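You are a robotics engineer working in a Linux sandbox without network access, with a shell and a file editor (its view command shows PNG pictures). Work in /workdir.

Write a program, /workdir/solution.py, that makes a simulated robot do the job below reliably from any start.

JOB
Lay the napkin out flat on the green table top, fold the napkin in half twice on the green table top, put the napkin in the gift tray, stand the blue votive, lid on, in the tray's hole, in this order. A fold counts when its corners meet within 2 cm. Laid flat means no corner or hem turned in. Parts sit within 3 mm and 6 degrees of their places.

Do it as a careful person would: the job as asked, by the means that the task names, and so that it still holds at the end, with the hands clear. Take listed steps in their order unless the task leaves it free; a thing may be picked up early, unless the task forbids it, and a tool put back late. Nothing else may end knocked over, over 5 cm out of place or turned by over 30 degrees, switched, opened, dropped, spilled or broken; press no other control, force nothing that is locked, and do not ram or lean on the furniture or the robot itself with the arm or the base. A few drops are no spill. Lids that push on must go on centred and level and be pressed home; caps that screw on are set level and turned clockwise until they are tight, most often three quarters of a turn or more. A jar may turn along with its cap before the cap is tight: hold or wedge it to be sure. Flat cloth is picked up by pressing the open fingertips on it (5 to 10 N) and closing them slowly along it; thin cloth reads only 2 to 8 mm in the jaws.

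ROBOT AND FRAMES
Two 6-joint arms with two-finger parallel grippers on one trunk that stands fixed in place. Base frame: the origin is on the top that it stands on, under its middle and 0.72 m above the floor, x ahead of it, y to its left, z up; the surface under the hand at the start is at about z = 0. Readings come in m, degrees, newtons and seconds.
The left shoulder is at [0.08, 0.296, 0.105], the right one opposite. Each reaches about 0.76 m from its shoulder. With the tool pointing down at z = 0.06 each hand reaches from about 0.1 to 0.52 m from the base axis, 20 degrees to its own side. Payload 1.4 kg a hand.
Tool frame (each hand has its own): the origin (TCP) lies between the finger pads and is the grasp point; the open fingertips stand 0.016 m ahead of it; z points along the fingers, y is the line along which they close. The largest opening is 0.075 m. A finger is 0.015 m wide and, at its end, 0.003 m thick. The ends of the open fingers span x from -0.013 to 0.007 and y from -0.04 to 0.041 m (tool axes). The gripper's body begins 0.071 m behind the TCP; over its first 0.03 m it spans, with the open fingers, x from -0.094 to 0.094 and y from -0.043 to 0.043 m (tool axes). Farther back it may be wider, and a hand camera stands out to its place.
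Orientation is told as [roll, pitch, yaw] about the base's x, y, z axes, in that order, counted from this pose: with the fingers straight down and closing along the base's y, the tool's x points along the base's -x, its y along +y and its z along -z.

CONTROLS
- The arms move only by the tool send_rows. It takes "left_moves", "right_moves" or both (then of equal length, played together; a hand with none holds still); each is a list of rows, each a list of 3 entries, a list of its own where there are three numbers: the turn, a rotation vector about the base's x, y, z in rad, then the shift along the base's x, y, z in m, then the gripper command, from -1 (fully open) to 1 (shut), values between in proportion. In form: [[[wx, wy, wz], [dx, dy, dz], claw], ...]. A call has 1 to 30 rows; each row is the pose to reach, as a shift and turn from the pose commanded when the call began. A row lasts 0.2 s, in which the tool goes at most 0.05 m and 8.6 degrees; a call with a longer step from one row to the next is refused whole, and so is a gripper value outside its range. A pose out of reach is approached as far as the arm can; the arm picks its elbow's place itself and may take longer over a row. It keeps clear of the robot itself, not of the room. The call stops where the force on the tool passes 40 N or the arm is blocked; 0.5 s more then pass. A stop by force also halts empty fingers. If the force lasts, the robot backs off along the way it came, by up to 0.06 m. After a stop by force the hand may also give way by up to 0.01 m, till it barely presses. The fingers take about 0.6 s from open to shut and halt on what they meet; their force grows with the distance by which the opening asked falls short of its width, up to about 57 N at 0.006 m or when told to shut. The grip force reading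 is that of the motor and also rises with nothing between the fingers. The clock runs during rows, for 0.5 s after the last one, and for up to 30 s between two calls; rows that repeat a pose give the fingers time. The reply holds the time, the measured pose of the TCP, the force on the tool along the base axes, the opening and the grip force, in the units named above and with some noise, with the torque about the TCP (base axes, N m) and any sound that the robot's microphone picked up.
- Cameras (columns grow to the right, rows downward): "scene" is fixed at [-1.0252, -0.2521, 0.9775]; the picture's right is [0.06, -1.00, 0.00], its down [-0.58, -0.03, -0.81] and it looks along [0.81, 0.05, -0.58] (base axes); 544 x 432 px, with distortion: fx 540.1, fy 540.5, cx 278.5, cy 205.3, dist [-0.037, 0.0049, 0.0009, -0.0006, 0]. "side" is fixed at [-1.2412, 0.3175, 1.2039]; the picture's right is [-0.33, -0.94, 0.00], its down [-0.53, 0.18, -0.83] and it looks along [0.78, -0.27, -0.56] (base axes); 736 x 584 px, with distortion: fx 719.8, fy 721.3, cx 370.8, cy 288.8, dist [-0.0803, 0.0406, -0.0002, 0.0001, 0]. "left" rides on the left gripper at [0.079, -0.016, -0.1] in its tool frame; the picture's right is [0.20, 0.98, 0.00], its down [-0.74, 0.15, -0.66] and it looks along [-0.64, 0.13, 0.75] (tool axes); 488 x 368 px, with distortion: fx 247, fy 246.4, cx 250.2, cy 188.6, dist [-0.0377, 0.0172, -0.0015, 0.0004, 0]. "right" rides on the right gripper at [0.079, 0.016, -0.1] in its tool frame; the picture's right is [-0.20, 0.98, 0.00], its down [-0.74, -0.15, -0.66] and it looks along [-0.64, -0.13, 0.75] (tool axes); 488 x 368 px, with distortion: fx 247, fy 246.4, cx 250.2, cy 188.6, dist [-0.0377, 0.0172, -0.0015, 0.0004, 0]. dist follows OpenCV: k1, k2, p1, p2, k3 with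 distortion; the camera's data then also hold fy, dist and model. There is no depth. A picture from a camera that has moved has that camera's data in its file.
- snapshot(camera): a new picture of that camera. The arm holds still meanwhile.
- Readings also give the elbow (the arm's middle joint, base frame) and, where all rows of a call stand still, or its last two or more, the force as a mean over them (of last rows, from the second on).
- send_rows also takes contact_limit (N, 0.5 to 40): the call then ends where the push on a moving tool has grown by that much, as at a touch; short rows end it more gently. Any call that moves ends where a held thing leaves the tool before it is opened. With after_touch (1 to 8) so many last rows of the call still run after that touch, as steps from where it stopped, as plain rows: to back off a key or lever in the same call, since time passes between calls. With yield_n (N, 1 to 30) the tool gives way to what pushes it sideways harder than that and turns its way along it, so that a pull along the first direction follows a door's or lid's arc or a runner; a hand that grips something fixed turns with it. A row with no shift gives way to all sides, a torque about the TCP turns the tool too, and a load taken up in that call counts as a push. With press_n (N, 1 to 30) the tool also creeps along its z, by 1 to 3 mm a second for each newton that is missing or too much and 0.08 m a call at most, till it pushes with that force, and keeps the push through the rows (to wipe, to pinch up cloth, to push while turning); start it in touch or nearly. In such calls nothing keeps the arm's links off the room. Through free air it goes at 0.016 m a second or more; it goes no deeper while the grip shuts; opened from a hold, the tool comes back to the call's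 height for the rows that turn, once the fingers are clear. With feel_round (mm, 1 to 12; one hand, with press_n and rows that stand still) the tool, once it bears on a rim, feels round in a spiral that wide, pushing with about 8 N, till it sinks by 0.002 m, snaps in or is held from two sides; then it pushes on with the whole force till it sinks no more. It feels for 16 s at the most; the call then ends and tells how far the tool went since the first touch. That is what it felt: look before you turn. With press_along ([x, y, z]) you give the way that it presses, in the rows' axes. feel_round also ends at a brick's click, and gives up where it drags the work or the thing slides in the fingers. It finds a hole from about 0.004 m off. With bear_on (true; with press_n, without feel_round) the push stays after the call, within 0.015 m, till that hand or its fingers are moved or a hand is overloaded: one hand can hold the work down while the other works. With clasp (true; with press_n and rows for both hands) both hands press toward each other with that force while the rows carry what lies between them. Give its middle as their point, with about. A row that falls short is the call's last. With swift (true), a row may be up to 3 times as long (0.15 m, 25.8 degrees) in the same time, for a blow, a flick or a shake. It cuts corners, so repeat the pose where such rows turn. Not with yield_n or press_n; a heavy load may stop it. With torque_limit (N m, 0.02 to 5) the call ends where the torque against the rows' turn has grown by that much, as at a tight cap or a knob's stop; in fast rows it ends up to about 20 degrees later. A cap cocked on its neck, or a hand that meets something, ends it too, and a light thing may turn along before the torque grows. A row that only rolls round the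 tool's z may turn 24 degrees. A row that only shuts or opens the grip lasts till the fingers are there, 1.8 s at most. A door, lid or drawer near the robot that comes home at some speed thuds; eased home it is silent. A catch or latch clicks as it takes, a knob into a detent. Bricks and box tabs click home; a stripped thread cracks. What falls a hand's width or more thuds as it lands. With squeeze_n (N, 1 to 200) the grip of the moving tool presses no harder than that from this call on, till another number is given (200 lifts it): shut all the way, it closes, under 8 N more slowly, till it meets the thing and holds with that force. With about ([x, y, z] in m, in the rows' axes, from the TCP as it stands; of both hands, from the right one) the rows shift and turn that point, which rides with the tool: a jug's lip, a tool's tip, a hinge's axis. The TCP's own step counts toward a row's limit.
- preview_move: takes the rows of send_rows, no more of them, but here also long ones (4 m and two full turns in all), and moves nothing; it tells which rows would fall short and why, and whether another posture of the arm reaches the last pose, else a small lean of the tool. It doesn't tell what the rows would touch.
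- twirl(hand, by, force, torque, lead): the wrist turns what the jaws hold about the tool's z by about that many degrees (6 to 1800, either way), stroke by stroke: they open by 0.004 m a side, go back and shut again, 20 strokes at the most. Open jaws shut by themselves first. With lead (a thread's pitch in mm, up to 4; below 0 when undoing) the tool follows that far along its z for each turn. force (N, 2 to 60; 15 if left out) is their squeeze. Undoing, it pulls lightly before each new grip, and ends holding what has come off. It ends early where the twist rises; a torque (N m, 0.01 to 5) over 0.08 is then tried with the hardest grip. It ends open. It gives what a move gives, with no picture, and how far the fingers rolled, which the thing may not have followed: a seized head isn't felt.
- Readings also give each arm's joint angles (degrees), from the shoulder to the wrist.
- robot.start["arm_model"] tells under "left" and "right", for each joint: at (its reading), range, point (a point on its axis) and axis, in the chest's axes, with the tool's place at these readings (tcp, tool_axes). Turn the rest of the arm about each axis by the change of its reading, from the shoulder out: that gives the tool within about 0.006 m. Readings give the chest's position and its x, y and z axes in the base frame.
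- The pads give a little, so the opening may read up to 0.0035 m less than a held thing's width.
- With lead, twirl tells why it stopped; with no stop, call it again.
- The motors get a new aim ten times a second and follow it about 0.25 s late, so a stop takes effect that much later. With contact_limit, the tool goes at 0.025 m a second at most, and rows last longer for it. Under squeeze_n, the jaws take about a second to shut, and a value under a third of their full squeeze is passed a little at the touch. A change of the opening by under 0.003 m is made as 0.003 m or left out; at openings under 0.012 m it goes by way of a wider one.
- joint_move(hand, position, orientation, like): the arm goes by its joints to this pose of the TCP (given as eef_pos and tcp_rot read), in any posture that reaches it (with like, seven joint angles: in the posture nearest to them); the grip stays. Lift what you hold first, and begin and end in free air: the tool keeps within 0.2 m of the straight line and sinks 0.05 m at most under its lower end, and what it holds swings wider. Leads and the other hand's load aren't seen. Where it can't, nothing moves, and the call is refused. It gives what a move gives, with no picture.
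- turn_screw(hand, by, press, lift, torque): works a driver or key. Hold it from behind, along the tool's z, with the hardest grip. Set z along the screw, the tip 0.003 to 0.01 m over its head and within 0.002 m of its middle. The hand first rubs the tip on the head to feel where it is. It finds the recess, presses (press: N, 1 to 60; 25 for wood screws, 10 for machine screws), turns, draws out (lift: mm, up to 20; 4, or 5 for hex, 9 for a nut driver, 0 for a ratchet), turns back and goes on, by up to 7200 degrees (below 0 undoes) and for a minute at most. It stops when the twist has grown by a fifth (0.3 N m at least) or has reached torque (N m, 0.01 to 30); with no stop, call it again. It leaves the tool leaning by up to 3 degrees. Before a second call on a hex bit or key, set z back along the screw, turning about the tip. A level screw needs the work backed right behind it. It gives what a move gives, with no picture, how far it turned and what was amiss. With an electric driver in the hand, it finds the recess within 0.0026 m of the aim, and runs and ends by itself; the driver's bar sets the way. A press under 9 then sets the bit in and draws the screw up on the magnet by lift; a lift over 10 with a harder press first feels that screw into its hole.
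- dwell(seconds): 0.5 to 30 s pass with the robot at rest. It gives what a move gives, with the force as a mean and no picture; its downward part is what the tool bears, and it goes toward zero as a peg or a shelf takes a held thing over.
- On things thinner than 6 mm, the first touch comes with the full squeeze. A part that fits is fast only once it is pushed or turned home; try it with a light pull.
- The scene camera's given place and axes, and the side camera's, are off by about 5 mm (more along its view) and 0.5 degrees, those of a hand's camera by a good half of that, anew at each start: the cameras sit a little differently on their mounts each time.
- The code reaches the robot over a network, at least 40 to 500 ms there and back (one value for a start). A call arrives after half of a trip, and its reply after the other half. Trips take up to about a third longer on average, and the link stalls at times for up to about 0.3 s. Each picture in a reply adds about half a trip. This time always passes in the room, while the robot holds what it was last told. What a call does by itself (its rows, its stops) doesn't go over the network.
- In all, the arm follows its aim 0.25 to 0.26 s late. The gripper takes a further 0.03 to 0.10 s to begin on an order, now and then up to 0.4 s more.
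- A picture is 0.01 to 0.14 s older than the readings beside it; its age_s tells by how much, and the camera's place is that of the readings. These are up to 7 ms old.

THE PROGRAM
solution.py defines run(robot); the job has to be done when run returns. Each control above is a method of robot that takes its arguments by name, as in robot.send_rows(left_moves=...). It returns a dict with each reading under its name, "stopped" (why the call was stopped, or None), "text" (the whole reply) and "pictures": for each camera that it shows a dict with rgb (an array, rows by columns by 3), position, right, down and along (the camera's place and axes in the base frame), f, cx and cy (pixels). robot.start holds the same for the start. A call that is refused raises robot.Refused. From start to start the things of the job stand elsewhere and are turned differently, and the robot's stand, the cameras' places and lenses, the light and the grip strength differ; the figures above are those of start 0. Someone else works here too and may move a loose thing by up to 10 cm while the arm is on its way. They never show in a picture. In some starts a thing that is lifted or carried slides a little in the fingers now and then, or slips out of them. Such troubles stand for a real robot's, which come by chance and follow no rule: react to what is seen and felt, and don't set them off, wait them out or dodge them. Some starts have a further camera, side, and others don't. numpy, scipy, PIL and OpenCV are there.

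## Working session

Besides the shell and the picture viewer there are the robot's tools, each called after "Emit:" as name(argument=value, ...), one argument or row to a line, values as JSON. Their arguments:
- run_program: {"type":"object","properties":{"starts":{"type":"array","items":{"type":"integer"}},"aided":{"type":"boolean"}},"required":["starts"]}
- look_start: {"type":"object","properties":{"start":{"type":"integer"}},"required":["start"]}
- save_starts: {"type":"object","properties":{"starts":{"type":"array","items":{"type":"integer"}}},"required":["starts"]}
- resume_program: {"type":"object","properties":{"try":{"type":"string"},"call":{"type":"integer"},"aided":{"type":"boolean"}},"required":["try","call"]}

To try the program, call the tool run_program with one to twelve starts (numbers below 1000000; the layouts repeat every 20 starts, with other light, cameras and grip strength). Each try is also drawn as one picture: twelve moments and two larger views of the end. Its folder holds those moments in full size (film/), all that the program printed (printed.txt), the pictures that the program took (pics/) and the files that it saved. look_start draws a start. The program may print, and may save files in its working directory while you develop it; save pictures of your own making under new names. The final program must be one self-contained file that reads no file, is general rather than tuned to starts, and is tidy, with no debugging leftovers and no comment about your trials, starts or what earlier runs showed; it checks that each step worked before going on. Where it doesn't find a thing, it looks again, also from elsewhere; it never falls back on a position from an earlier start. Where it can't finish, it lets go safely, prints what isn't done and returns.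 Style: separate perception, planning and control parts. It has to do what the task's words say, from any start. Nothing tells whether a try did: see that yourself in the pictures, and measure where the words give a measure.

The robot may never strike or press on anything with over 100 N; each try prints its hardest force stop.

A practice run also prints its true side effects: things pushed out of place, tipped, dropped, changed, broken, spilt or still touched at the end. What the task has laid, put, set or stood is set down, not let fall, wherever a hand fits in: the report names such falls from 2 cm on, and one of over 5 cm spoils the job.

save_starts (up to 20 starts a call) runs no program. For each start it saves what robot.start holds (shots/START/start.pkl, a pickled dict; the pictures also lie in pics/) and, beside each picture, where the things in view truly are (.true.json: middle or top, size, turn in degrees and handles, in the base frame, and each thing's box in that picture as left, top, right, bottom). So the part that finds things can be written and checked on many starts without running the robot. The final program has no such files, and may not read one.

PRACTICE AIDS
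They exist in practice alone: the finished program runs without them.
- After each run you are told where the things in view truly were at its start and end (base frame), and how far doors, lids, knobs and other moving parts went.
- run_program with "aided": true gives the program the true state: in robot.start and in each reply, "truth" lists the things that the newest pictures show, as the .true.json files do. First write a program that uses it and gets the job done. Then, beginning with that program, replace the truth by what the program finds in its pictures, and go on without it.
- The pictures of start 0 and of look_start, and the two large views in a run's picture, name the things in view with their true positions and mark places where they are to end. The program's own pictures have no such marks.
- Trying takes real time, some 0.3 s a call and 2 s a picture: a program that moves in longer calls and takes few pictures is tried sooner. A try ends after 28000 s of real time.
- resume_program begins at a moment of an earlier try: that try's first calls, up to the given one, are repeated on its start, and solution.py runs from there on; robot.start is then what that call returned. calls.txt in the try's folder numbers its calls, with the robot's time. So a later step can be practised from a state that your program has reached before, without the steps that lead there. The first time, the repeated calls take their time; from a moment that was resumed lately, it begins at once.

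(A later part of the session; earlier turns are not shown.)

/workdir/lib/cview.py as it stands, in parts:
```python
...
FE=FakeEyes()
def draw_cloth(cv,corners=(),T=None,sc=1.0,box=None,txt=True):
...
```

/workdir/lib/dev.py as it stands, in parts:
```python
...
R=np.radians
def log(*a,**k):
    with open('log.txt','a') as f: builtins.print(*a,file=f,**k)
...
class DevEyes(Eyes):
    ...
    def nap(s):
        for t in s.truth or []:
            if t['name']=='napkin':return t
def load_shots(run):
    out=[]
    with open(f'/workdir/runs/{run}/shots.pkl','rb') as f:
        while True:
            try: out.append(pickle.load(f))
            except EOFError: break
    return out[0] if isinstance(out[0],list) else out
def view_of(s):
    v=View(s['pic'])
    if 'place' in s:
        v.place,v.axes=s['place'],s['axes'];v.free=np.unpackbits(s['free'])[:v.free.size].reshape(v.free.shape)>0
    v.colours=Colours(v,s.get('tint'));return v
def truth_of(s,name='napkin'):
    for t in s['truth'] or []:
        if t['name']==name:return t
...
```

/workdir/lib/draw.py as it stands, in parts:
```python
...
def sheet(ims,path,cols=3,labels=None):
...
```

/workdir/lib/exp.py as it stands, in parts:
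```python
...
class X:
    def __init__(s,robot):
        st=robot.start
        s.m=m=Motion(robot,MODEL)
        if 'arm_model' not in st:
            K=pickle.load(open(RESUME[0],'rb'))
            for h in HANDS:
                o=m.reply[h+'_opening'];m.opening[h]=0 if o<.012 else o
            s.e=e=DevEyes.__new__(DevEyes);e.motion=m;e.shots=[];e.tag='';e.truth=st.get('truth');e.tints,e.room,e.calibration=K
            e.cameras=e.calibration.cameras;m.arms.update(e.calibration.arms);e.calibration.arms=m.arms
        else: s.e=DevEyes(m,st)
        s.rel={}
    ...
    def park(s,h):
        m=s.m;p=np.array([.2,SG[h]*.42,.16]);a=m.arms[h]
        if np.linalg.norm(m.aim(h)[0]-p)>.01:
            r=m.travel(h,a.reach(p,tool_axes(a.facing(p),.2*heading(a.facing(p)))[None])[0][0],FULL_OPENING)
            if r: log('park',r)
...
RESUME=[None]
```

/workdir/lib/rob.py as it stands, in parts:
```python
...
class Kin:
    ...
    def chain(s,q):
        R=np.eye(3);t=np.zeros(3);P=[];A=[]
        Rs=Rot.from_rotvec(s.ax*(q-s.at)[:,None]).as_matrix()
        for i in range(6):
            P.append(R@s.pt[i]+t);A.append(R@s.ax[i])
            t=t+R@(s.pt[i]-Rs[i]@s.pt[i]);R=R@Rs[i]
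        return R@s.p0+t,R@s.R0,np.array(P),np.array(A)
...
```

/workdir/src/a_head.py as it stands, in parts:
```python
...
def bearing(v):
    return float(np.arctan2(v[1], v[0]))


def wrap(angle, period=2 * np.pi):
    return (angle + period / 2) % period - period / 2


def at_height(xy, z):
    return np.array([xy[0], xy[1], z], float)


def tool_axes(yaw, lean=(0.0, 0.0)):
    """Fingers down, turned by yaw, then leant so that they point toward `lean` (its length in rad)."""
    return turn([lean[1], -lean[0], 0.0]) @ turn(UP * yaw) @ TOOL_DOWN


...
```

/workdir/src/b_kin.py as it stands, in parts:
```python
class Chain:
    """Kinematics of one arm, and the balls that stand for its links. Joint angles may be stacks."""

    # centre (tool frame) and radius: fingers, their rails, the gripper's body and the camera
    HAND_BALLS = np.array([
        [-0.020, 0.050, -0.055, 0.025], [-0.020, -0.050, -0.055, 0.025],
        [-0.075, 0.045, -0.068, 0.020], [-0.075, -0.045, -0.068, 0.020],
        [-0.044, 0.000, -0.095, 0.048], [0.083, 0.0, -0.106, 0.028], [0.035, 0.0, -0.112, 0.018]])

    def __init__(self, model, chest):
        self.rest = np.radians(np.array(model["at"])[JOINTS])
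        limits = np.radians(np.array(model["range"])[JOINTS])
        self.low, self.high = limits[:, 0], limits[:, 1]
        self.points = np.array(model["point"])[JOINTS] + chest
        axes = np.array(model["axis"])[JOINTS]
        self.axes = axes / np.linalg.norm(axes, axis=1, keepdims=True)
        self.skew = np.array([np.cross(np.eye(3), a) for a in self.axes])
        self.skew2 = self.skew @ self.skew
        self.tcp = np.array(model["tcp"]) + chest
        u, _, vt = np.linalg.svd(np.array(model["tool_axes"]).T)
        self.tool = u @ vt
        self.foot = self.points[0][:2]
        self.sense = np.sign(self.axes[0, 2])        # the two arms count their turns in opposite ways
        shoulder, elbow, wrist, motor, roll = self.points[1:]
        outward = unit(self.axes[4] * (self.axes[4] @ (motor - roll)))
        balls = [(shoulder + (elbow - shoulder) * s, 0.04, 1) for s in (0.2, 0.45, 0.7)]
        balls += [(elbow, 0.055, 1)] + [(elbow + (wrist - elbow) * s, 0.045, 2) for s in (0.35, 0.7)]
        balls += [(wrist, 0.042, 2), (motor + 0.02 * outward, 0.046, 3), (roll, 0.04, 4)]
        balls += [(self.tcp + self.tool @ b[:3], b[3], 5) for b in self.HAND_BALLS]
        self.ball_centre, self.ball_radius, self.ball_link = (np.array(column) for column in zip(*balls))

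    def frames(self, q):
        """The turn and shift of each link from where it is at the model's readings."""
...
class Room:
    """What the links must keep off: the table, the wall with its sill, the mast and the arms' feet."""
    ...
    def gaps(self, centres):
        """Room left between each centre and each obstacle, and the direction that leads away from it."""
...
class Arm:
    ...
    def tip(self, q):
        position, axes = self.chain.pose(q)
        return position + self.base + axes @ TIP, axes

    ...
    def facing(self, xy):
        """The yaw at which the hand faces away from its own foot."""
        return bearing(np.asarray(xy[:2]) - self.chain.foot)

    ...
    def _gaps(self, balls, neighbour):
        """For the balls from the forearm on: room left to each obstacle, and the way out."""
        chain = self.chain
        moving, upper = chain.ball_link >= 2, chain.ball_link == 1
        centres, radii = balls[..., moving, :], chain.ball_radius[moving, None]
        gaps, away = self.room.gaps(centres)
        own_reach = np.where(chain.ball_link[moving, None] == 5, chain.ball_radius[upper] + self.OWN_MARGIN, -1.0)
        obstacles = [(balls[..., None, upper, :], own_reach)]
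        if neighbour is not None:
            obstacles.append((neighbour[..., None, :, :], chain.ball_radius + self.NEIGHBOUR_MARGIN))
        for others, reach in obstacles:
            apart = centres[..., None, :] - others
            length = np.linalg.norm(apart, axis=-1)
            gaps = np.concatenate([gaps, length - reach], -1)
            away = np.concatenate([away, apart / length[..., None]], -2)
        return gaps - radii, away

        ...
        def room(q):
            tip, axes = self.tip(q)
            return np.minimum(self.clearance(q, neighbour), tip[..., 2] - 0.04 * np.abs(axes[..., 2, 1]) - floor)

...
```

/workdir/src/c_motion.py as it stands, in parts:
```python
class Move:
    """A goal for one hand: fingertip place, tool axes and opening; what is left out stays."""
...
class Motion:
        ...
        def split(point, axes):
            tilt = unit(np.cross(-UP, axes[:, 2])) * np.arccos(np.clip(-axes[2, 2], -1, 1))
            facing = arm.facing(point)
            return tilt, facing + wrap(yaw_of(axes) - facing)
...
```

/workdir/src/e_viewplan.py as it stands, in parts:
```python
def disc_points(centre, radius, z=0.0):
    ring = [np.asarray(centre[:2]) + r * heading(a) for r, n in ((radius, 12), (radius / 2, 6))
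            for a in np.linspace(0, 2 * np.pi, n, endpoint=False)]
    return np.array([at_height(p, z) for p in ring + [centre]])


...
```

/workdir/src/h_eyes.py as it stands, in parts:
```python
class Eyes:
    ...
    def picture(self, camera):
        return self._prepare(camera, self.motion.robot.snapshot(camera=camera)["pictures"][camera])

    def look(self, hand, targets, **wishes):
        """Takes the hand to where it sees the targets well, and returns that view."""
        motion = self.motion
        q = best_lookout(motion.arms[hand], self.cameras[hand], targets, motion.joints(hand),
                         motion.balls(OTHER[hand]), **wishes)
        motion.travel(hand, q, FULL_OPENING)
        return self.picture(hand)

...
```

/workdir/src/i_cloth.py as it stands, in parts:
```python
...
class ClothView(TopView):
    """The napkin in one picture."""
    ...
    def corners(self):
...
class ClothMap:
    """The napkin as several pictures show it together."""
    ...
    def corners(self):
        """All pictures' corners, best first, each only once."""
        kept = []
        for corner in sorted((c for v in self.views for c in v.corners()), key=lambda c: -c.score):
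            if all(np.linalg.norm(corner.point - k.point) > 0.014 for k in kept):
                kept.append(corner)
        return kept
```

Emit:
run_program(
  starts=[0,1,2,3,4,5],
  aided=true,
)

```text
start 0: the program ran to its end; ended at 106 s after 41 calls; force stops 1, the hardest at 48 N; side effects: none; picture: runs/009_start0/film.png
truly, at the start (base frame, m): napkin middle [0.152, -0.068, 0.019], its own corners [[0.138, 0.032, 0.001], [0.22, -0.03, 0.001], [0.109, -0.098, 0.022], [0.199, -0.034, 0.025]], 21% lying open; gift tray top [0.21, -0.707, 0.005], turned 90.0 degrees; votive candle middle [0.038, -0.537, 0.027], turned 33.0 degrees; votive lid middle [0.008, -0.628, 0.015], turned 96.0 degrees; gift tray middle [0.21, -0.67, 0.014], turned -90.0 degrees; door lever middle [0.472, 0.561, 0.301], turned to -0.0 degrees (shut 0.0, open 40.0)
truly, at the end (base frame, m): napkin middle [0.236, 0.105, 0.009], its own corners [[0.26, -0.029, 0.001], [0.248, 0.014, 0.015], [0.236, 0.253, 0.004], [0.157, 0.025, 0.001]], 36% lying open; gift tray top [0.21, -0.707, 0.005], turned 90.0 degrees; votive candle middle [0.038, -0.537, 0.027], turned 33.0 degrees; votive lid middle [0.008, -0.628, 0.015], turned 96.0 degrees
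truly, parts that move: door lever turns from 0 (shut) to 40 (open) degrees: -0 at the start, -0 to -0 on the way, -0 at the end

start 1: the program ran to its end; ended at 124 s after 49 calls; force stops 0; side effects: none; picture: runs/009_start1/film.png
truly, at the start (base frame, m): napkin middle [0.144, -0.031, 0.021], its own corners [[0.123, 0.062, 0.001], [0.207, 0.008, 0.002], [0.047, -0.11, 0.001], [0.143, 0.007, 0.045]], 20% lying open; gift tray top [0.21, -0.707, 0.005], turned 90.0 degrees; votive candle middle [0.014, -0.458, 0.027], turned -133.0 degrees; votive lid middle [0.032, -0.668, 0.015], turned 144.0 degrees; gift tray middle [0.21, -0.67, 0.014], turned -90.0 degrees; door lever middle [0.472, 0.561, 0.301], turned to -0.0 degrees (shut 0.0, open 40.0)
truly, at the end (base frame, m): napkin middle [0.221, 0.024, 0.01], its own corners [[0.293, -0.134, 0.001], [0.161, 0.03, 0.001], [0.214, 0.248, 0.004], [0.153, 0.054, 0.001]], 33% lying open; gift tray top [0.21, -0.707, 0.005], turned 90.0 degrees; votive candle middle [0.014, -0.458, 0.027], turned -133.0 degrees; votive lid middle [0.032, -0.668, 0.015], turned 144.0 degrees; gift tray middle [0.21, -0.67, 0.014], turned -90.0 degrees
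truly, parts that move: door lever turns from 0 (shut) to 40 (open) degrees: -0 at the start, -0 to -0 on the way, -0 at the end

start 2: the program ran to its end; ended at 123 s after 52 calls; force stops 0; side effects: none; picture: runs/009_start2/film.png
truly, at the start (base frame, m): napkin middle [0.128, -0.011, 0.017], its own corners [[0.082, 0.069, 0.001], [0.177, 0.042, 0.006], [0.096, -0.086, 0.018], [0.124, 0.049, 0.047]], 21% lying open; green table top top [0.198, -0.32, 0.0], turned 90.0 degrees; gift tray top [0.21, -0.707, 0.005], turned 90.0 degrees; votive candle middle [0.02, -0.573, 0.027], turned -45.0 degrees; votive lid middle [0.023, -0.671, 0.015], turned -4.0 degrees; gift tray middle [0.21, -0.67, 0.014], turned -90.0 degrees; door lever middle [0.472, 0.561, 0.301], turned to -0.0 degrees (shut 0.0, open 40.0)
truly, at the end (base frame, m): napkin middle [0.237, -0.036, 0.007], its own corners [[0.301, 0.137, 0.001], [0.197, -0.026, 0.001], [0.193, -0.205, 0.001], [0.246, 0.019, 0.001]], 41% lying open; green table top top [0.198, -0.32, 0.0], turned 90.0 degrees; gift tray top [0.21, -0.707, 0.005], turned 90.0 degrees; votive candle middle [0.02, -0.573, 0.027], turned -45.0 degrees; votive lid middle [0.023, -0.671, 0.015], turned -4.0 degrees; gift tray middle [0.21, -0.67, 0.014], turned -90.0 degrees
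truly, parts that move: door lever turns from 0 (shut) to 40 (open) degrees: -0 at the start, -0 to -0 on the way, -0 at the end

start 3: the program ran to its end; ended at 99 s after 41 calls; force stops 0; side effects: gt napkin is still touched; picture: runs/009_start3/film.png
truly, at the start (base frame, m): napkin middle [0.196, -0.052, 0.017], its own corners [[0.194, 0.058, 0.001], [0.266, -0.012, 0.001], [0.155, -0.088, 0.021], [0.281, -0.066, 0.001]], 24% lying open; green table top top [0.198, -0.32, 0.0], turned 90.0 degrees; gift tray top [0.21, -0.707, 0.005], turned 90.0 degrees; votive candle middle [0.023, -0.599, 0.027], turned -101.0 degrees; votive lid middle [0.05, -0.79, 0.015], turned -76.0 degrees; gift tray middle [0.21, -0.67, 0.014], turned -90.0 degrees; door lever middle [0.472, 0.561, 0.301], turned to -0.0 degrees (shut 0.0, open 40.0)
truly, at the end (base frame, m): napkin middle [0.208, 0.043, 0.006], its own corners [[0.24, -0.12, 0.003], [0.084, 0.025, 0.003], [0.227, 0.24, 0.017], [0.277, -0.034, 0.001]], 38% lying open; green table top top [0.198, -0.32, 0.0], turned 90.0 degrees; gift tray top [0.21, -0.707, 0.005], turned 90.0 degrees; votive candle middle [0.023, -0.599, 0.027], turned -101.0 degrees; votive lid middle [0.05, -0.79, 0.015], turned -76.0 degrees
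truly, parts that move: door lever turns from 0 (shut) to 40 (open) degrees: -0 at the start, -0 to -0 on the way, -0 at the end

start 4: the program ran to its end; ended at 152 s after 50 calls; force stops 0; side effects: none; picture: runs/009_start4/film.png
truly, at the start (base frame, m): napkin middle [0.128, -0.039, 0.018], its own corners [[0.075, 0.053, 0.001], [0.171, 0.023, 0.004], [0.099, -0.104, 0.029], [0.119, 0.004, 0.044]], 22% lying open; green table top top [0.199, -0.32, 0.0], turned 90.0 degrees; gift tray top [0.21, -0.707, 0.005], turned 90.0 degrees; votive candle middle [0.012, -0.444, 0.027], turned 179.0 degrees; votive lid middle [0.015, -0.761, 0.015], turned 158.0 degrees; gift tray middle [0.21, -0.67, 0.014], turned -90.0 degrees; door lever middle [0.472, 0.561, 0.301], turned to -0.0 degrees (shut 0.0, open 40.0)
truly, at the end (base frame, m): napkin middle [0.217, -0.022, 0.007], its own corners [[0.199, -0.001, 0.002], [0.223, -0.24, 0.001], [0.198, -0.002, 0.001], [0.233, 0.185, 0.001]], 57% lying open; green table top top [0.199, -0.32, 0.0], turned 90.0 degrees; gift tray top [0.21, -0.707, 0.005], turned 90.0 degrees; votive candle middle [0.012, -0.444, 0.027], turned 179.0 degrees; votive lid middle [0.015, -0.761, 0.015], turned 158.0 degrees; door lever middle [0.472, 0.561, 0.301], turned to -0.0 degrees (shut 0.0, open 40.0)
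truly, parts that move: door lever turns from 0 (shut) to 40 (open) degrees: -0 at the start, -0 to -0 on the way, -0 at the end

start 5: the program ran to its end; ended at 123 s after 48 calls; force stops 0; side effects: none; picture: runs/009_start5/film.png
truly, at the start (base frame, m): napkin middle [0.185, -0.069, 0.019], its own corners [[0.143, 0.013, 0.001], [0.228, -0.009, 0.01], [0.179, -0.124, 0.02], [0.195, -0.022, 0.042]], 21% lying open; gift tray top [0.21, -0.707, 0.005], turned 90.0 degrees; votive candle middle [0.012, -0.487, 0.027], turned -153.0 degrees; votive lid middle [0.031, -0.639, 0.015], turned 115.0 degrees; gift tray middle [0.21, -0.67, 0.014], turned -90.0 degrees; door lever middle [0.472, 0.561, 0.301], turned to -0.0 degrees (shut 0.0, open 40.0)
truly, at the end (base frame, m): napkin middle [0.206, 0.065, 0.009], its own corners [[0.232, 0.223, 0.001], [0.285, -0.023, 0.001], [0.122, -0.131, 0.002], [0.273, 0.097, 0.002]], 36% lying open; gift tray top [0.21, -0.707, 0.005], turned 90.0 degrees; votive candle middle [0.012, -0.487, 0.027], turned -153.0 degrees; votive lid middle [0.031, -0.639, 0.015], turned 115.0 degrees; door lever middle [0.472, 0.561, 0.301], turned to -0.0 degrees (shut 0.0, open 40.0)
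truly, parts that move: door lever turns from 0 (shut) to 40 (open) degrees: -0 at the start, -0 to -0 on the way, -0 at the end
```

```bash
cd /workdir && cat > lib/sv.py <<'E'
"""sv.py RUNPREFIX starts : sheet of the surveys"""
import sys;sys.path.insert(0,'/workdir/lib')
from cview import *
run=sys.argv[1];ims=[];lab=[];rows=[]
for n in sys.argv[2].split(','):
    S=load_shots(f'{run}_start{n}');tags=[]
    for s in S:
        if s['tag'] not in tags+['start','close','hang']:tags.append(s['tag'])
    row=[]
    for t in tags:
        ss=[s for s in S if s['tag']==t];M=ClothMap([.2,0],.36,FE.open_table)
        for s in ss:M.add(view_of(s))
        cv=max(M.views,key=lambda v:v.area)
        row.append((draw_cloth(cv,M.corners(),truth_of(ss[-1]),sc=.62,box=[.02,.41,-.28,.28]),f'{n} {t}'))
    rows.append(row)
W=max(map(len,rows))
for r in rows:
    r+=[(np.zeros_like(r[0][0]),'')]*(W-len(r));ims+=[a for a,_ in r];lab+=[b for _,b in r]
sheet(ims,'/workdir/view/a.png',W,lab)
E
python lib/sv.py 009 0,1,2,3,4,5; for n in 0 3; do cut -c1-200 runs/009_start$n/log.txt; done
```

```text
SURVEY first 14.2 views [3, 4] area 0.25 (0.21, [[0.138, 0.032, 0.001], [0.22, -0.03, 0.001], [0.109, -0.098, 0.022], [0.199, -0.034, 0.025]]) 
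     [(0.73, None, 'O', 0), (0.59, None, 'O', 1)]
  pairs []
STREAK left None 0.73
  close left shift [13.9 -6.9] score 0.73->0.45
  pinch left 30.4 at [0.163 0.032] lean -0 rel 162 touch 0.0043 tip [0.161 0.031 0.003] open 0.0 43.7
  top None 0.0 [[[0.145, 0.033, 0.001], [0.22, -0.036, 0.001], [0.11, -0.098, 0.021], [0.219, -0.045, 0.001]]]
SURVEY op0 51.6 views [6, 7] area 0.28 (0.23, [[0.145, 0.033, 0.001], [0.22, -0.036, 0.001], [0.11, -0.098, 0.021], [0.219, -0.045, 0.001]]) 
     [(0.37, None, 'O', 1), (0.09, 3, 'W', 0)]
  pairs []
STREAK left None 0.37
  close left shift [-2.2 -0.3] score 0.37->0.63
  pinch left 66.1 at [ 0.091 -0.13 ] lean -0 rel 118 touch 0.0064 tip [ 0.092 -0.131  0.004] open 0.0013 40.4
  top None 0.0013 [[[0.269, -0.133, 0.173], [0.248, -0.154, 0.235], [0.219, -0.131, 0.434], [0.217, -0.219, 0.254]]]
SURVEY op1 89.8 views [9, 10, 11] area 0.38 (0.35, [[0.26, -0.029, 0.001], [0.248, 0.014, 0.015], [0.236, 0.253, 0.004], [0.157, 0.025, 0.001]]) 
     [(0.42, 2, 'O', 1), (0.34, None, 'O', 1), (0.33, 3, 'W', 0)]
  pairs [(np.float64(0.4), False)]
SPREAD far False [(2, False, 1), (3, True, 0)]
  close right shift [-0.7 -5.2] score 0.33->0.36
  down stopped in row 7 (right hand): the force on the tool passed its limit at 48 N (the readings are from after the stop) (hand on the other arm); the commanded pose is now the measured one
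  pinch right 104.1 at [0.173 0.027] lean -8 rel 175 touch 0.0456 tip [0.151 0.057 0.011] open 0.0 43.8
travel fell short 9.359479902958019e-10
SURVEY first 22.0 views [3, 4, 5] area 0.27 (0.24, [[0.194, 0.058, 0.001], [0.266, -0.012, 0.001], [0.155, -0.088, 0.021], [0.281, -0.066, 0.001]]) 
     [(0.71, None, 'O', 1), (0.47, None, 'W', 0), (0.38, 0, 'W', 0)]
  pairs []
STREAK left None 0.71
  close left shift [8.7 9.7] score 0.71->0.61
  pinch left 35.5 at [ 0.127 -0.087] lean -0 rel 150 touch 0.0067 tip [ 0.125 -0.091  0.005] open 0.0018 14.5
  top None 0.0017 [[[0.244, -0.128, 0.031], [0.229, -0.254, 0.181], [0.228, -0.156, 0.472], [0.218, -0.116, 0.167]]]
SURVEY op0 55.2 views [7, 8] area 0.42 (0.37, [[0.24, -0.12, 0.003], [0.095, 0.027, 0.002], [0.234, 0.232, 0.018], [0.278, -0.041, 0.001]]) 
     [(0.94, 1, 'O', 1), (0.61, None, 'O', 0), (0.51, None, 'W', 1), (0.02, 0, 'W', 1)]
  pairs []
STREAK left 1 0.94
  close left shift [-2.8 -1.5] score 0.94->0.88
  pinch left 67.1 at [0.11 0.03] lean -0 rel 60 touch 0.0039 tip [0.107 0.031 0.003] open 0.0 45.6
  top None 0.0 [[[0.24, -0.12, 0.003], [0.093, 0.024, 0.002], [0.234, 0.231, 0.018], [0.278, -0.041, 0.001]]]
SURVEY op1 86.0 views [10, 11] area 0.42 (0.37, [[0.24, -0.12, 0.003], [0.092, 0.024, 0.002], [0.226, 0.241, 0.017], [0.277, -0.035, 0.001]]) 
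     [(0.68, 1, 'O', 1), (0.66, None, 'O', 1), (0.51, None, 'W', 1), (0.43, 2, 'O', 0), (0.24, None, 'W', 0), (0.02, 0, 'W', 1)]
  pairs [(np.float64(0.6), False)]
SPREAD far False [(2, False, 0), (1, False, 1)]
  close right shift [-6.6 -2.3] score 0.68->0.67
  pinch right 97.9 at [0.102 0.025] lean 8 rel 151 touch 0.0158 tip [0.093 0.023 0.008] open 0.0 45.6
travel fell short 2.1621999048777916e-09
```

View /workdir/view/a.png

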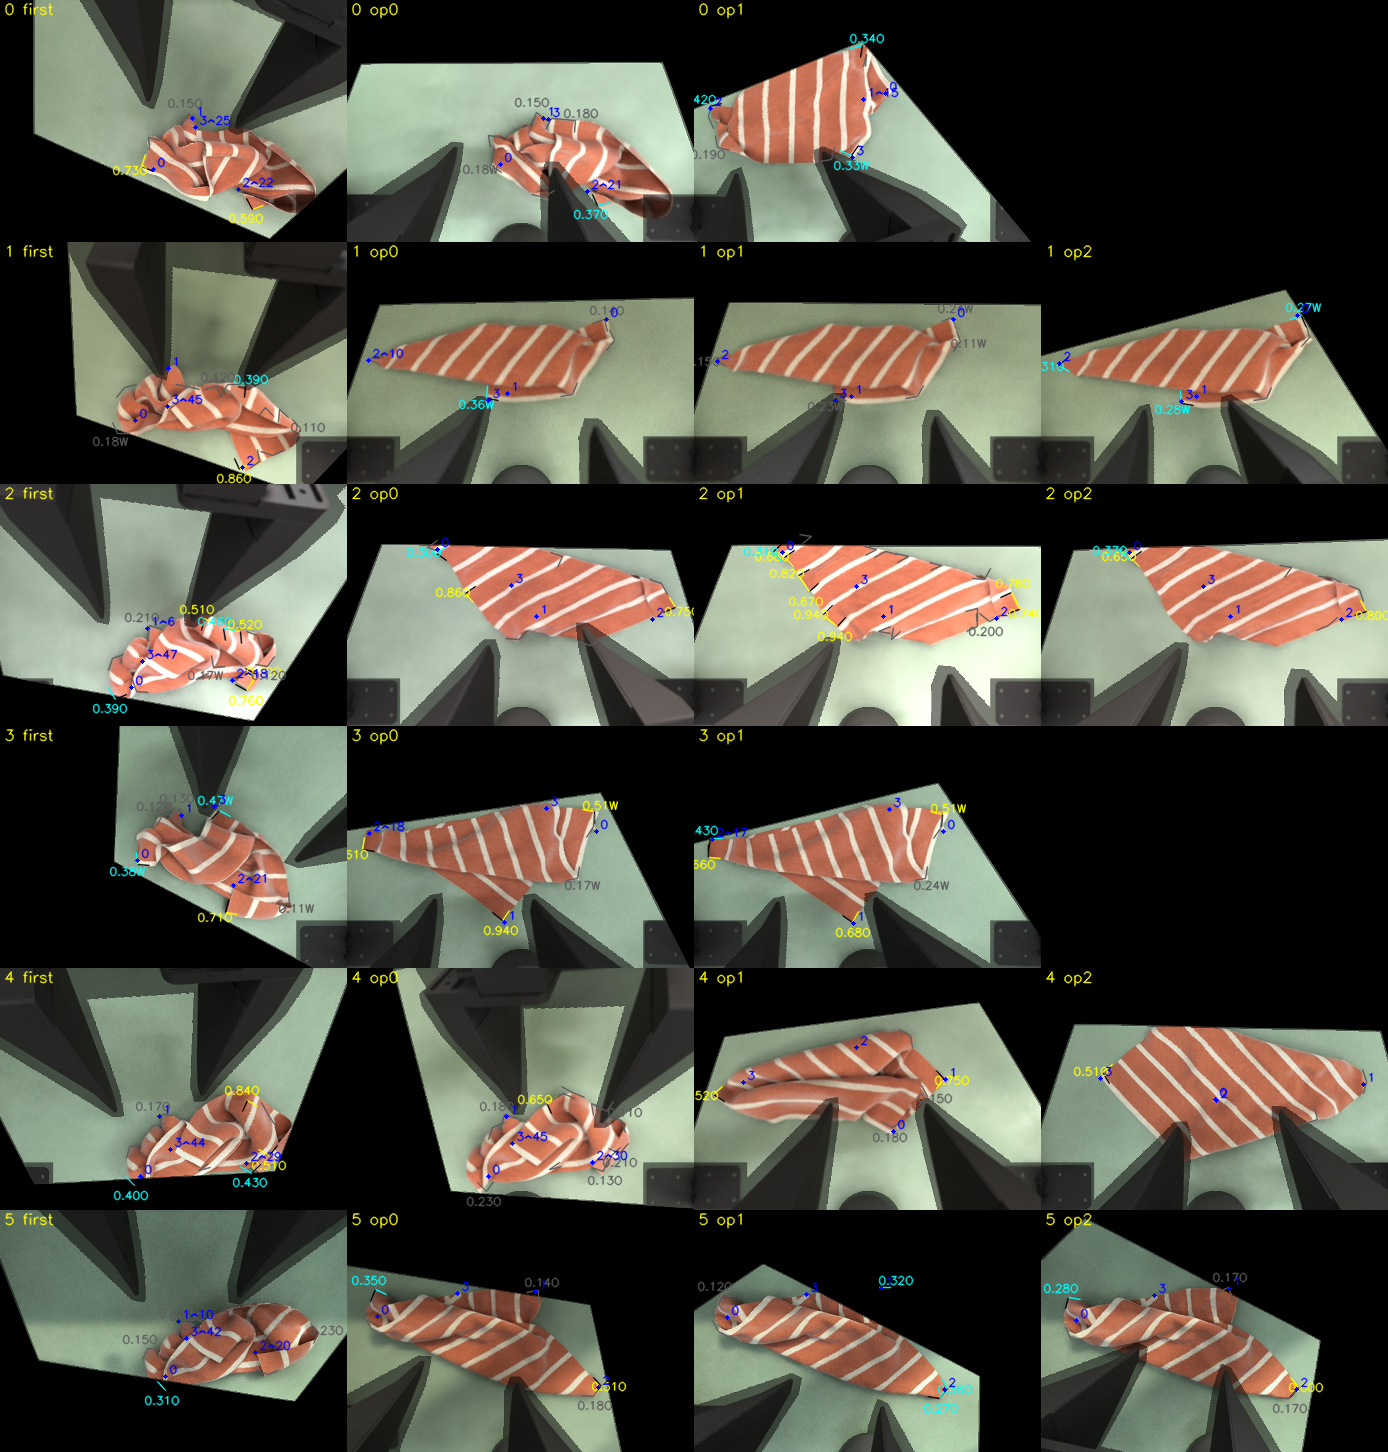

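```bash
cd /workdir && for n in 1 2 4 5; do echo == $n; grep -v '^SURVEY\|^   *\[\|pairs' runs/009_start$n/log.txt | cut -c1-130; done; cat runs/009_start3/calls.txt | cut -c1-150 | sed -n 18,30p
```

```text
== 1
STREAK left 2 0.86
  close left shift [ 1.9 -0.2] score 0.86->0.82
  pinch left 38.4 at [ 0.06  -0.111] lean -0 rel 90 touch 0.0086 tip [ 0.058 -0.112  0.008] open 0.0016 38.0
  top None 0.0016 [[[0.208, -0.269, 0.069], [0.21, -0.104, 0.195], [0.215, -0.163, 0.44], [0.166, -0.117, 0.194]]]
STREAK left 3 0.36
  close left shift [-4.3 -3.6] score 0.36->0.42
  pinch left 72.9 at [0.164 0.04 ] lean -0 rel 162 touch 0.0034 tip [0.164 0.038 0.002] open 0.0 44.1
  top None 0.0 [[[0.286, -0.138, 0.001], [0.162, 0.027, 0.001], [0.22, 0.24, 0.009], [0.155, 0.052, 0.001]]]
STREAK left 0 0.24
  close left shift [-10.6   0.8] score 0.24->0.12
  pinch left 103.4 at [ 0.266 -0.129] lean -8 rel -178 touch 0.0028 tip [ 0.268 -0.125  0.001] open 0.0 43.6
  top None 0.0 [[[0.292, -0.141, 0.001], [0.162, 0.027, 0.001], [0.218, 0.239, 0.005], [0.155, 0.051, 0.001]]]
== 2
STREAK right None 0.76
  close right shift [ 3.6 -0.2] score 0.76->0.60
  pinch right 20.8 at [ 0.096 -0.114] lean 8 rel 47 touch 0.0049 tip [ 0.093 -0.112  0.004] open 0.0017 59.8
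  top None 0.0017 [[[0.295, 0.192, 0.086], [0.223, 0.119, 0.216], [0.21, 0.194, 0.439], [0.267, 0.159, 0.209]]]
STREAK left None 0.86
  close left not seen
  pinch left 61.1 at [0.233 0.074] lean -0 rel -180 touch 0.0040 tip [0.232 0.07  0.003] open 0.0 46.2
  top None 0.0 [[[0.301, 0.137, 0.001], [0.197, -0.026, 0.001], [0.194, -0.207, 0.001], [0.246, 0.019, 0.001]]]
STREAK left None 0.94
  close left shift [-1.1  0.8] score 0.94->0.00
  pinch left 92.4 at [0.186 0.078] lean -0 rel -65 touch 0.0034 tip [0.187 0.078 0.002] open 0.0 45.8
  top None 0.0 [[[0.301, 0.137, 0.001], [0.197, -0.026, 0.001], [0.193, -0.205, 0.001], [0.246, 0.019, 0.001]]]
== 4
STREAK left None 0.84
  close left shift [12.2  0.6] score 0.84->0.68
  pinch left 34.1 at [ 0.204 -0.104] lean -0 rel -99 touch 0.0047 tip [ 0.2   -0.106  0.002] open 0.0 41.5
  top None 0.0 [[[0.075, 0.052, 0.001], [0.171, 0.023, 0.005], [0.101, -0.104, 0.03], [0.128, 0.007, 0.045]]]
STREAK left None 0.65
  close left shift [-3.7 12. ] score 0.65->0.67
  pinch left 74.7 at [ 0.176 -0.027] lean -0 rel -97 touch 0.0044 tip [ 0.177 -0.027  0.003] open 0.0012 53.9
  top None 0.0012 [[[0.168, -0.13, 0.156], [0.238, -0.171, 0.067], [0.273, -0.17, 0.216], [0.191, -0.128, 0.444]]]
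STREAK right 1 0.75
  close right shift [ 0.4 -6.9] score 0.75->0.71
  pinch right 128.5 at [ 0.231 -0.116] lean -8 rel -0 touch 0.0034 tip [ 0.228 -0.113  0.003] open 0.0016 53.9
  top None 0.0016 [[[0.194, 0.127, 0.165], [0.22, 0.175, 0.443], [0.184, 0.147, 0.184], [0.25, 0.211, 0.039]]]
== 5
STREAK left None 0.31
  close left shift [17.6  1.5] score 0.31->0.03
  pinch left 28.2 at [0.152 0.016] lean -0 rel 59 touch 0.0052 tip [0.149 0.014 0.004] open 0.0017 35.7
  top None 0.0017 [[[0.23, -0.176, 0.411], [0.274, -0.212, 0.186], [0.152, -0.219, 0.116], [0.186, -0.219, 0.319]]]
STREAK right 2 0.51
  close right shift [-2.   3.8] score 0.51->0.82
  pinch right 65.1 at [ 0.125 -0.111] lean 0 rel 6 touch 0.0019 tip [ 0.124 -0.109  0.001] open 0.0 44.8
  top None 0.0 [[[0.237, 0.227, 0.001], [0.284, -0.022, 0.001], [0.122, -0.124, 0.001], [0.275, 0.099, 0.002]]]
STREAK right 2 0.36
  close right shift [-4.5  2.1] score 0.36->0.67
  pinch right 102.9 at [ 0.122 -0.112] lean -0 rel 10 touch 0.0017 tip [ 0.123 -0.111  0.001] open 0.0 44.6
  top None 0.0 [[[0.232, 0.223, 0.001], [0.285, -0.023, 0.001], [0.122, -0.131, 0.002], [0.273, 0.097, 0.002]]]
18 47.8 s send_rows
19 53.1 s send_rows
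20 53.3 s snapshot
21 55.2 s send_rows
22 55.4 s snapshot
23 60.7 s send_rows
24 61.0 s snapshot
25 62.6 s send_rows
26 64.0 s send_rows
27 67.1 s send_rows
28 73.0 s send_rows
29 77.9 s send_rows
30 79.4 s send_rows
```

```bash
cd /workdir && python - <<'E'
import sys;sys.path.insert(0,'/workdir/lib')
from cview import *
ims=[];lab=[]
for n in (1,2,3,4):
    S=load_shots(f'009_start{n}')
    for s in [s for s in S if s['tag']=='close'][:3]:
        ims.append(s['pic']['rgb'][:300,40:460]);lab.append(n)
sheet(ims,'view/a.png',3,lab)
E
```

```text
(no output)
```

View /workdir/view/a.png

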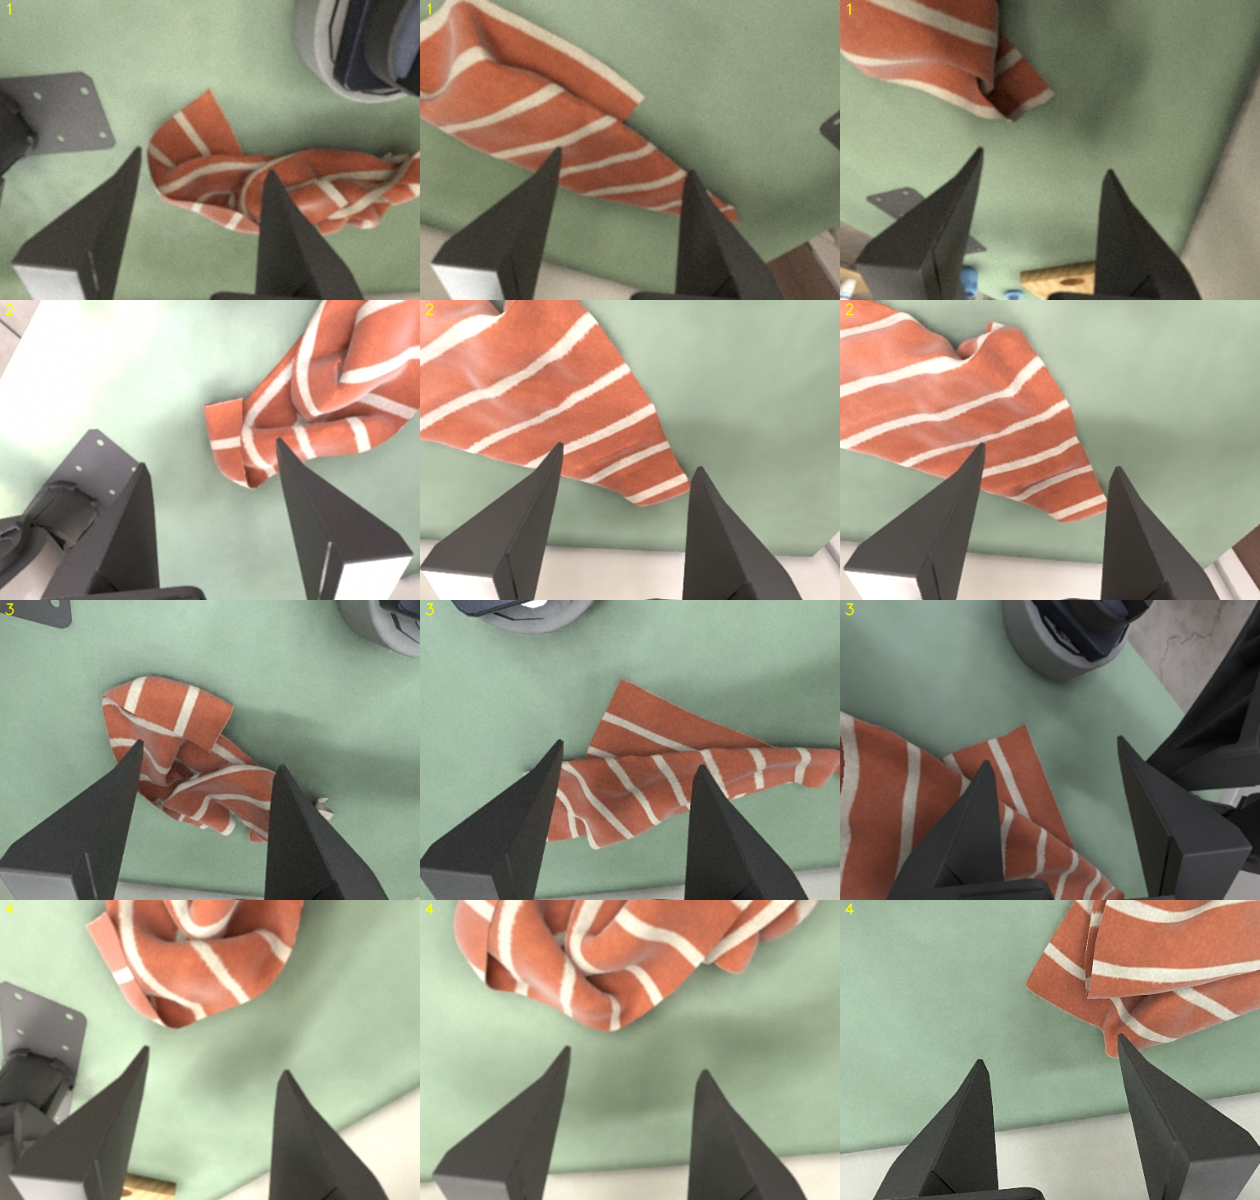

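```bash
cd /workdir && python - <<'E'
p='src/b_kin.py';s=open(p).read()
s=s.replace("""        [-0.020, 0.050, -0.055, 0.025], [-0.020, -0.050, -0.055, 0.025],
""","""        [0.002, 0.024, -0.022, 0.022], [0.002, -0.024, -0.022, 0.022],
        [-0.020, 0.050, -0.055, 0.025], [-0.020, -0.050, -0.055, 0.025],
""")
open(p,'w').write(s)
E
cat > solution.py <<'E'
import sys; sys.path.insert(0,'/workdir/lib')
from exp import *
RESUME[0]='/workdir/runs/009_start4/calib.pkl'
def run(robot):
    x=X(robot);m=x.m;e=x.e;h=L;a=m.arms[h]
    x.park(Rr);x.park(L)
    P=np.array([.233,.185]);inw=np.array([0,-1.])
    e.look(Rr,disc_points(P,.03),lowest=.06,sharp=1100) if 0 else None
    tests=[(.045,.028,0,6),(.045,.015,0,6),(.035,.023,0,6),(.035,.008,0,6),(.055,.02,0,6),(.04,.03,90,6),(.04,.025,45,6),(.03,.02,0,10),(.06,.012,0,6)]
    for w,d,rel,F in tests:
        yaw=bearing(inw)+np.pi/2+R(rel);yaw=a.facing(P)+wrap(yaw-a.facing(P),np.pi);ax=tool_axes(yaw)
        m.go({h:Move(at_height(P+inw*.0,.085),ax,FULL_OPENING)},rest=1)
        e.tag='before';cv=ClothView(e.picture(h),P,.07,e.open_table);cs=[c for c in cv.corners() if np.linalg.norm(c.point-P)<.04]
        T=np.array(e.nap()['own_corners'][3])
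        if cs: c=cs[0];P,inw=c.point,c.inward
        log('corner',P,inw,cs and round(cs[0].score,2),'true',T)
        yaw=bearing(inw)+np.pi/2+R(rel);yaw=a.facing(P)+wrap(yaw-a.facing(P),np.pi);ax=tool_axes(yaw)
        p=P+d*inw
        m.go({h:[Move(at_height(p,.04),ax,w),Move(at_height(p,.007))]},speed=.12)
        m.go({h:Move(at_height(p,-.008))},speed=.025,contact_limit=4);z=m.tip(h)[0][2]
        m.go({h:[Move(opening=w),Move(opening=w*.66),Move(opening=w*.33),Move(opening=0)]},least_rows=2,rest=1,press_n=F,press_along=[0,0,-1])
        o=m.reply[h+'_opening'];t=m.tip(h)[0]
        m.go({h:Move(at_height(p,.05))},speed=.1,rest=1);e.tag='held';e.picture(h);T=np.array(e.nap()['own_corners'][3])
        log('TEST',w,d,rel,F,'touch %.4f'%z,'tip',t,'open',o,m.reply[h+'_opening'],m.reply[h+'_gripper_force'],'corner-tip',T-m.tip(h)[0])
        back=np.array([.233,.175])
        m.go({h:[Move(at_height(back+inw*.02,.03)),Move(at_height(back,.005))]},speed=.1)
        m.go({h:Move(opening=.03)},least_rows=3);m.go({h:Move(at_height(back,.05))},speed=.1)
        e.picture('scene');P=np.array(e.nap()['own_corners'][3][:2])
    m.go({h:Move(at_height(P,.085),None,FULL_OPENING)},rest=1);e.tag='before';e.picture(h)
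E
```

```text
(no output)
```

Emit:
resume_program(
  try="009_start4",
  call=50,
  aided=true,
)

```text
start 4: the program crashed; ended at 152 s after 0 calls; force stops 0; side effects: none; picture: runs/010_start4/film.png
truly, at the start (base frame, m): napkin middle [0.128, -0.039, 0.018], its own corners [[0.075, 0.053, 0.001], [0.171, 0.023, 0.004], [0.099, -0.104, 0.029], [0.119, 0.004, 0.044]], 22% lying open; green table top top [0.199, -0.32, 0.0], turned 90.0 degrees; gift tray top [0.21, -0.707, 0.005], turned 90.0 degrees; votive candle middle [0.012, -0.444, 0.027], turned 179.0 degrees; votive lid middle [0.015, -0.761, 0.015], turned 158.0 degrees; gift tray middle [0.21, -0.67, 0.014], turned -90.0 degrees; door lever middle [0.472, 0.561, 0.301], turned to -0.0 degrees (shut 0.0, open 40.0)
truly, at the end (base frame, m): napkin middle [0.217, -0.022, 0.007], its own corners [[0.199, -0.001, 0.002], [0.223, -0.24, 0.001], [0.198, -0.002, 0.001], [0.233, 0.185, 0.001]], 57% lying open; green table top top [0.199, -0.32, 0.0], turned 90.0 degrees; gift tray top [0.21, -0.707, 0.005], turned 90.0 degrees; votive candle middle [0.012, -0.444, 0.027], turned 179.0 degrees; votive lid middle [0.015, -0.761, 0.015], turned 158.0 degrees; door lever middle [0.472, 0.561, 0.301], turned to -0.0 degrees (shut 0.0, open 40.0)
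truly, parts that move: door lever turns from 0 (shut) to 40 (open) degrees: -0 at the start, -0 to -0 on the way, -0 at the end
Traceback (most recent call last):
  File "solution.py", line 5, in run
    x=X(robot);m=x.m;e=x.e;h=L;a=m.arms[h]
  File "/workdir/lib/exp.py", line 14, in __init__
    else: s.e=DevEyes(m,st)
              ~~~~~~~^^^^^^
  File "/workdir/lib/dev.py", line 11, in __init__
    def __init__(s,m,start): s.shots=[];s.tag='start';s.truth=start.get('truth');super().__init__(m,start)
                                                                                 ~~~~~~~~~~~~~~~~^^^^^^^^^
  File "/workdir/src/h_eyes.py", line 7, in __init__
    self.scene = self._prepare("scene", start["pictures"]["scene"])
                                        ~~~~~~~~~~~~~~~~~^^^^^^^^^
KeyError: 'scene'
```

```bash
cd /workdir && python - <<'E'
p='lib/exp.py';s=open(p).read()
s=s.replace("if 'arm_model' not in st:","if 'scene' not in st.get('pictures',{}) or st['clock']>0:")
s=s.replace("e.cameras=e.calibration.cameras;m.arms.update(e.calibration.arms);e.calibration.arms=m.arms","""e.cameras=e.calibration.cameras;e.room=Room(e.room.table_back,[a.chain.foot for a in m.arms.values()])
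            for h,a in e.calibration.arms.items():m.arms[h].offset,m.arms[h].base,m.arms[h].room=a.offset,a.base,e.room
            e.calibration.arms=m.arms""")
open(p,'w').write(s)
p='src/b_kin.py';s=open(p).read()
s=s.replace("""        gaps, away = self.room.gaps(centres)
""","""        gaps, away = self.room.gaps(centres)
        gaps[..., chain.ball_finger[moving], 0] = 1.0        # the fingers may touch the table
""")
s=s.replace("""        self.ball_centre, self.ball_radius, self.ball_link = (np.array(column) for column in zip(*balls))
""","""        self.ball_centre, self.ball_radius, self.ball_link = (np.array(column) for column in zip(*balls))
        self.ball_finger = np.isin(np.arange(len(balls)), len(balls) - len(self.HAND_BALLS) + np.arange(2))
""")
open(p,'w').write(s)
E
```

```text
(no output)
```

Emit:
resume_program(
  try="009_start4",
  call=50,
  aided=true,
)

```text
start 4: the program ran to its end; ended at 365 s after 102 calls; force stops 0; side effects: none; picture: runs/011_start4/film.png
truly, at the start (base frame, m): napkin middle [0.128, -0.039, 0.018], its own corners [[0.075, 0.053, 0.001], [0.171, 0.023, 0.004], [0.099, -0.104, 0.029], [0.119, 0.004, 0.044]], 22% lying open; green table top top [0.199, -0.32, 0.0], turned 90.0 degrees; gift tray top [0.21, -0.707, 0.005], turned 90.0 degrees; votive candle middle [0.012, -0.444, 0.027], turned 179.0 degrees; votive lid middle [0.015, -0.761, 0.015], turned 158.0 degrees; gift tray middle [0.21, -0.67, 0.014], turned -90.0 degrees; door lever middle [0.472, 0.561, 0.301], turned to -0.0 degrees (shut 0.0, open 40.0)
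truly, at the end (base frame, m): napkin middle [0.219, 0.163, 0.011], its own corners [[0.199, 0.127, 0.002], [0.303, 0.086, 0.001], [0.19, 0.135, 0.017], [0.25, 0.154, 0.006]], 28% lying open; gift tray top [0.21, -0.707, 0.005], turned 90.0 degrees; votive candle middle [0.012, -0.444, 0.027], turned 179.0 degrees; votive lid middle [0.015, -0.761, 0.015], turned 158.0 degrees; gift tray middle [0.21, -0.67, 0.014], turned -90.0 degrees
truly, parts that move: door lever turns from 0 (shut) to 40 (open) degrees: -0 at the start, -0 to -0 on the way, -0 at the end
```

```bash
cd /workdir; cut -c1-170 runs/011_start4/log.txt; python - <<'E'
import sys;sys.path.insert(0,'/workdir/lib')
from cview import *
S=load_shots(f'011_start4')
ss=[s for s in S if s['cam']=='left']
sheet([cv2.resize(s['pic']['rgb'][:290,90:400],None,fx=.8,fy=.8) for s in ss],'view/a.png',6,[f"{i//2} {s['tag']}" for i,s in enumerate(ss)])
E
```

```text
corner [0.232 0.186] [-0.062 -0.998] 0.27 true [0.233 0.185 0.001]
TEST 0.045 0.028 0 6 touch 0.0013 tip [0.228 0.159 0.   ] open 0.0018 0.0018 54.0 corner-tip [-0.     0.003 -0.004]
corner [0.235 0.181] [-0.062 -0.998] [] true [0.235 0.181 0.001]
TEST 0.045 0.015 0 6 touch 0.0011 tip [ 0.235  0.162 -0.   ] open 0.002 0.002 54.0 corner-tip [-0.002 -0.001  0.001]
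corner [0.232 0.181] [-0.062 -0.998] [] true [0.232 0.181 0.001]
TEST 0.035 0.023 0 6 touch 0.0009 tip [0.229 0.162 0.   ] open 0.0016 0.0016 53.7 corner-tip [-0.008 -0.01  -0.023]
corner [0.227 0.164] [-0.062 -0.998] [] true [0.227 0.164 0.005]
TEST 0.035 0.008 0 6 touch 0.0012 tip [0.226 0.158 0.001] open 0.0016 0.0016 53.9 corner-tip [ 0.002 -0.005 -0.033]
corner [0.233 0.149] [-0.062 -0.998] [] true [0.233 0.149 0.006]
TEST 0.055 0.02 0 6 touch 0.0021 tip [0.23  0.13  0.001] open 0.0018 0.0018 26.0 corner-tip [-0.008  0.004 -0.038]
corner [0.233 0.143] [-0.062 -0.998] [] true [0.233 0.143 0.006]
TEST 0.04 0.03 90 6 touch 0.0023 tip [0.234 0.111 0.002] open 0.0016 0.0016 54.4 corner-tip [-0.     0.036 -0.036]
corner [0.249 0.163] [-0.062 -0.998] [] true [0.249 0.163 0.003]
TEST 0.04 0.025 45 6 touch 0.0021 tip [0.246 0.134 0.001] open 0.0016 0.0016 37.1 corner-tip [-0.     0.024 -0.036]
corner [0.255 0.16 ] [-0.062 -0.998] [] true [0.255 0.16  0.004]
TEST 0.03 0.02 0 10 touch 0.0023 tip [0.255 0.142 0.002] open 0.0056 0.002 54.1 corner-tip [-0.001  0.016 -0.039]
corner [0.254 0.159] [-0.062 -0.998] [] true [0.254 0.159 0.002]
TEST 0.06 0.012 0 6 touch 0.0036 tip [0.252 0.152 0.004] open 0.0036 0.0036 54.5 corner-tip [-0.005  0.007 -0.038]
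```

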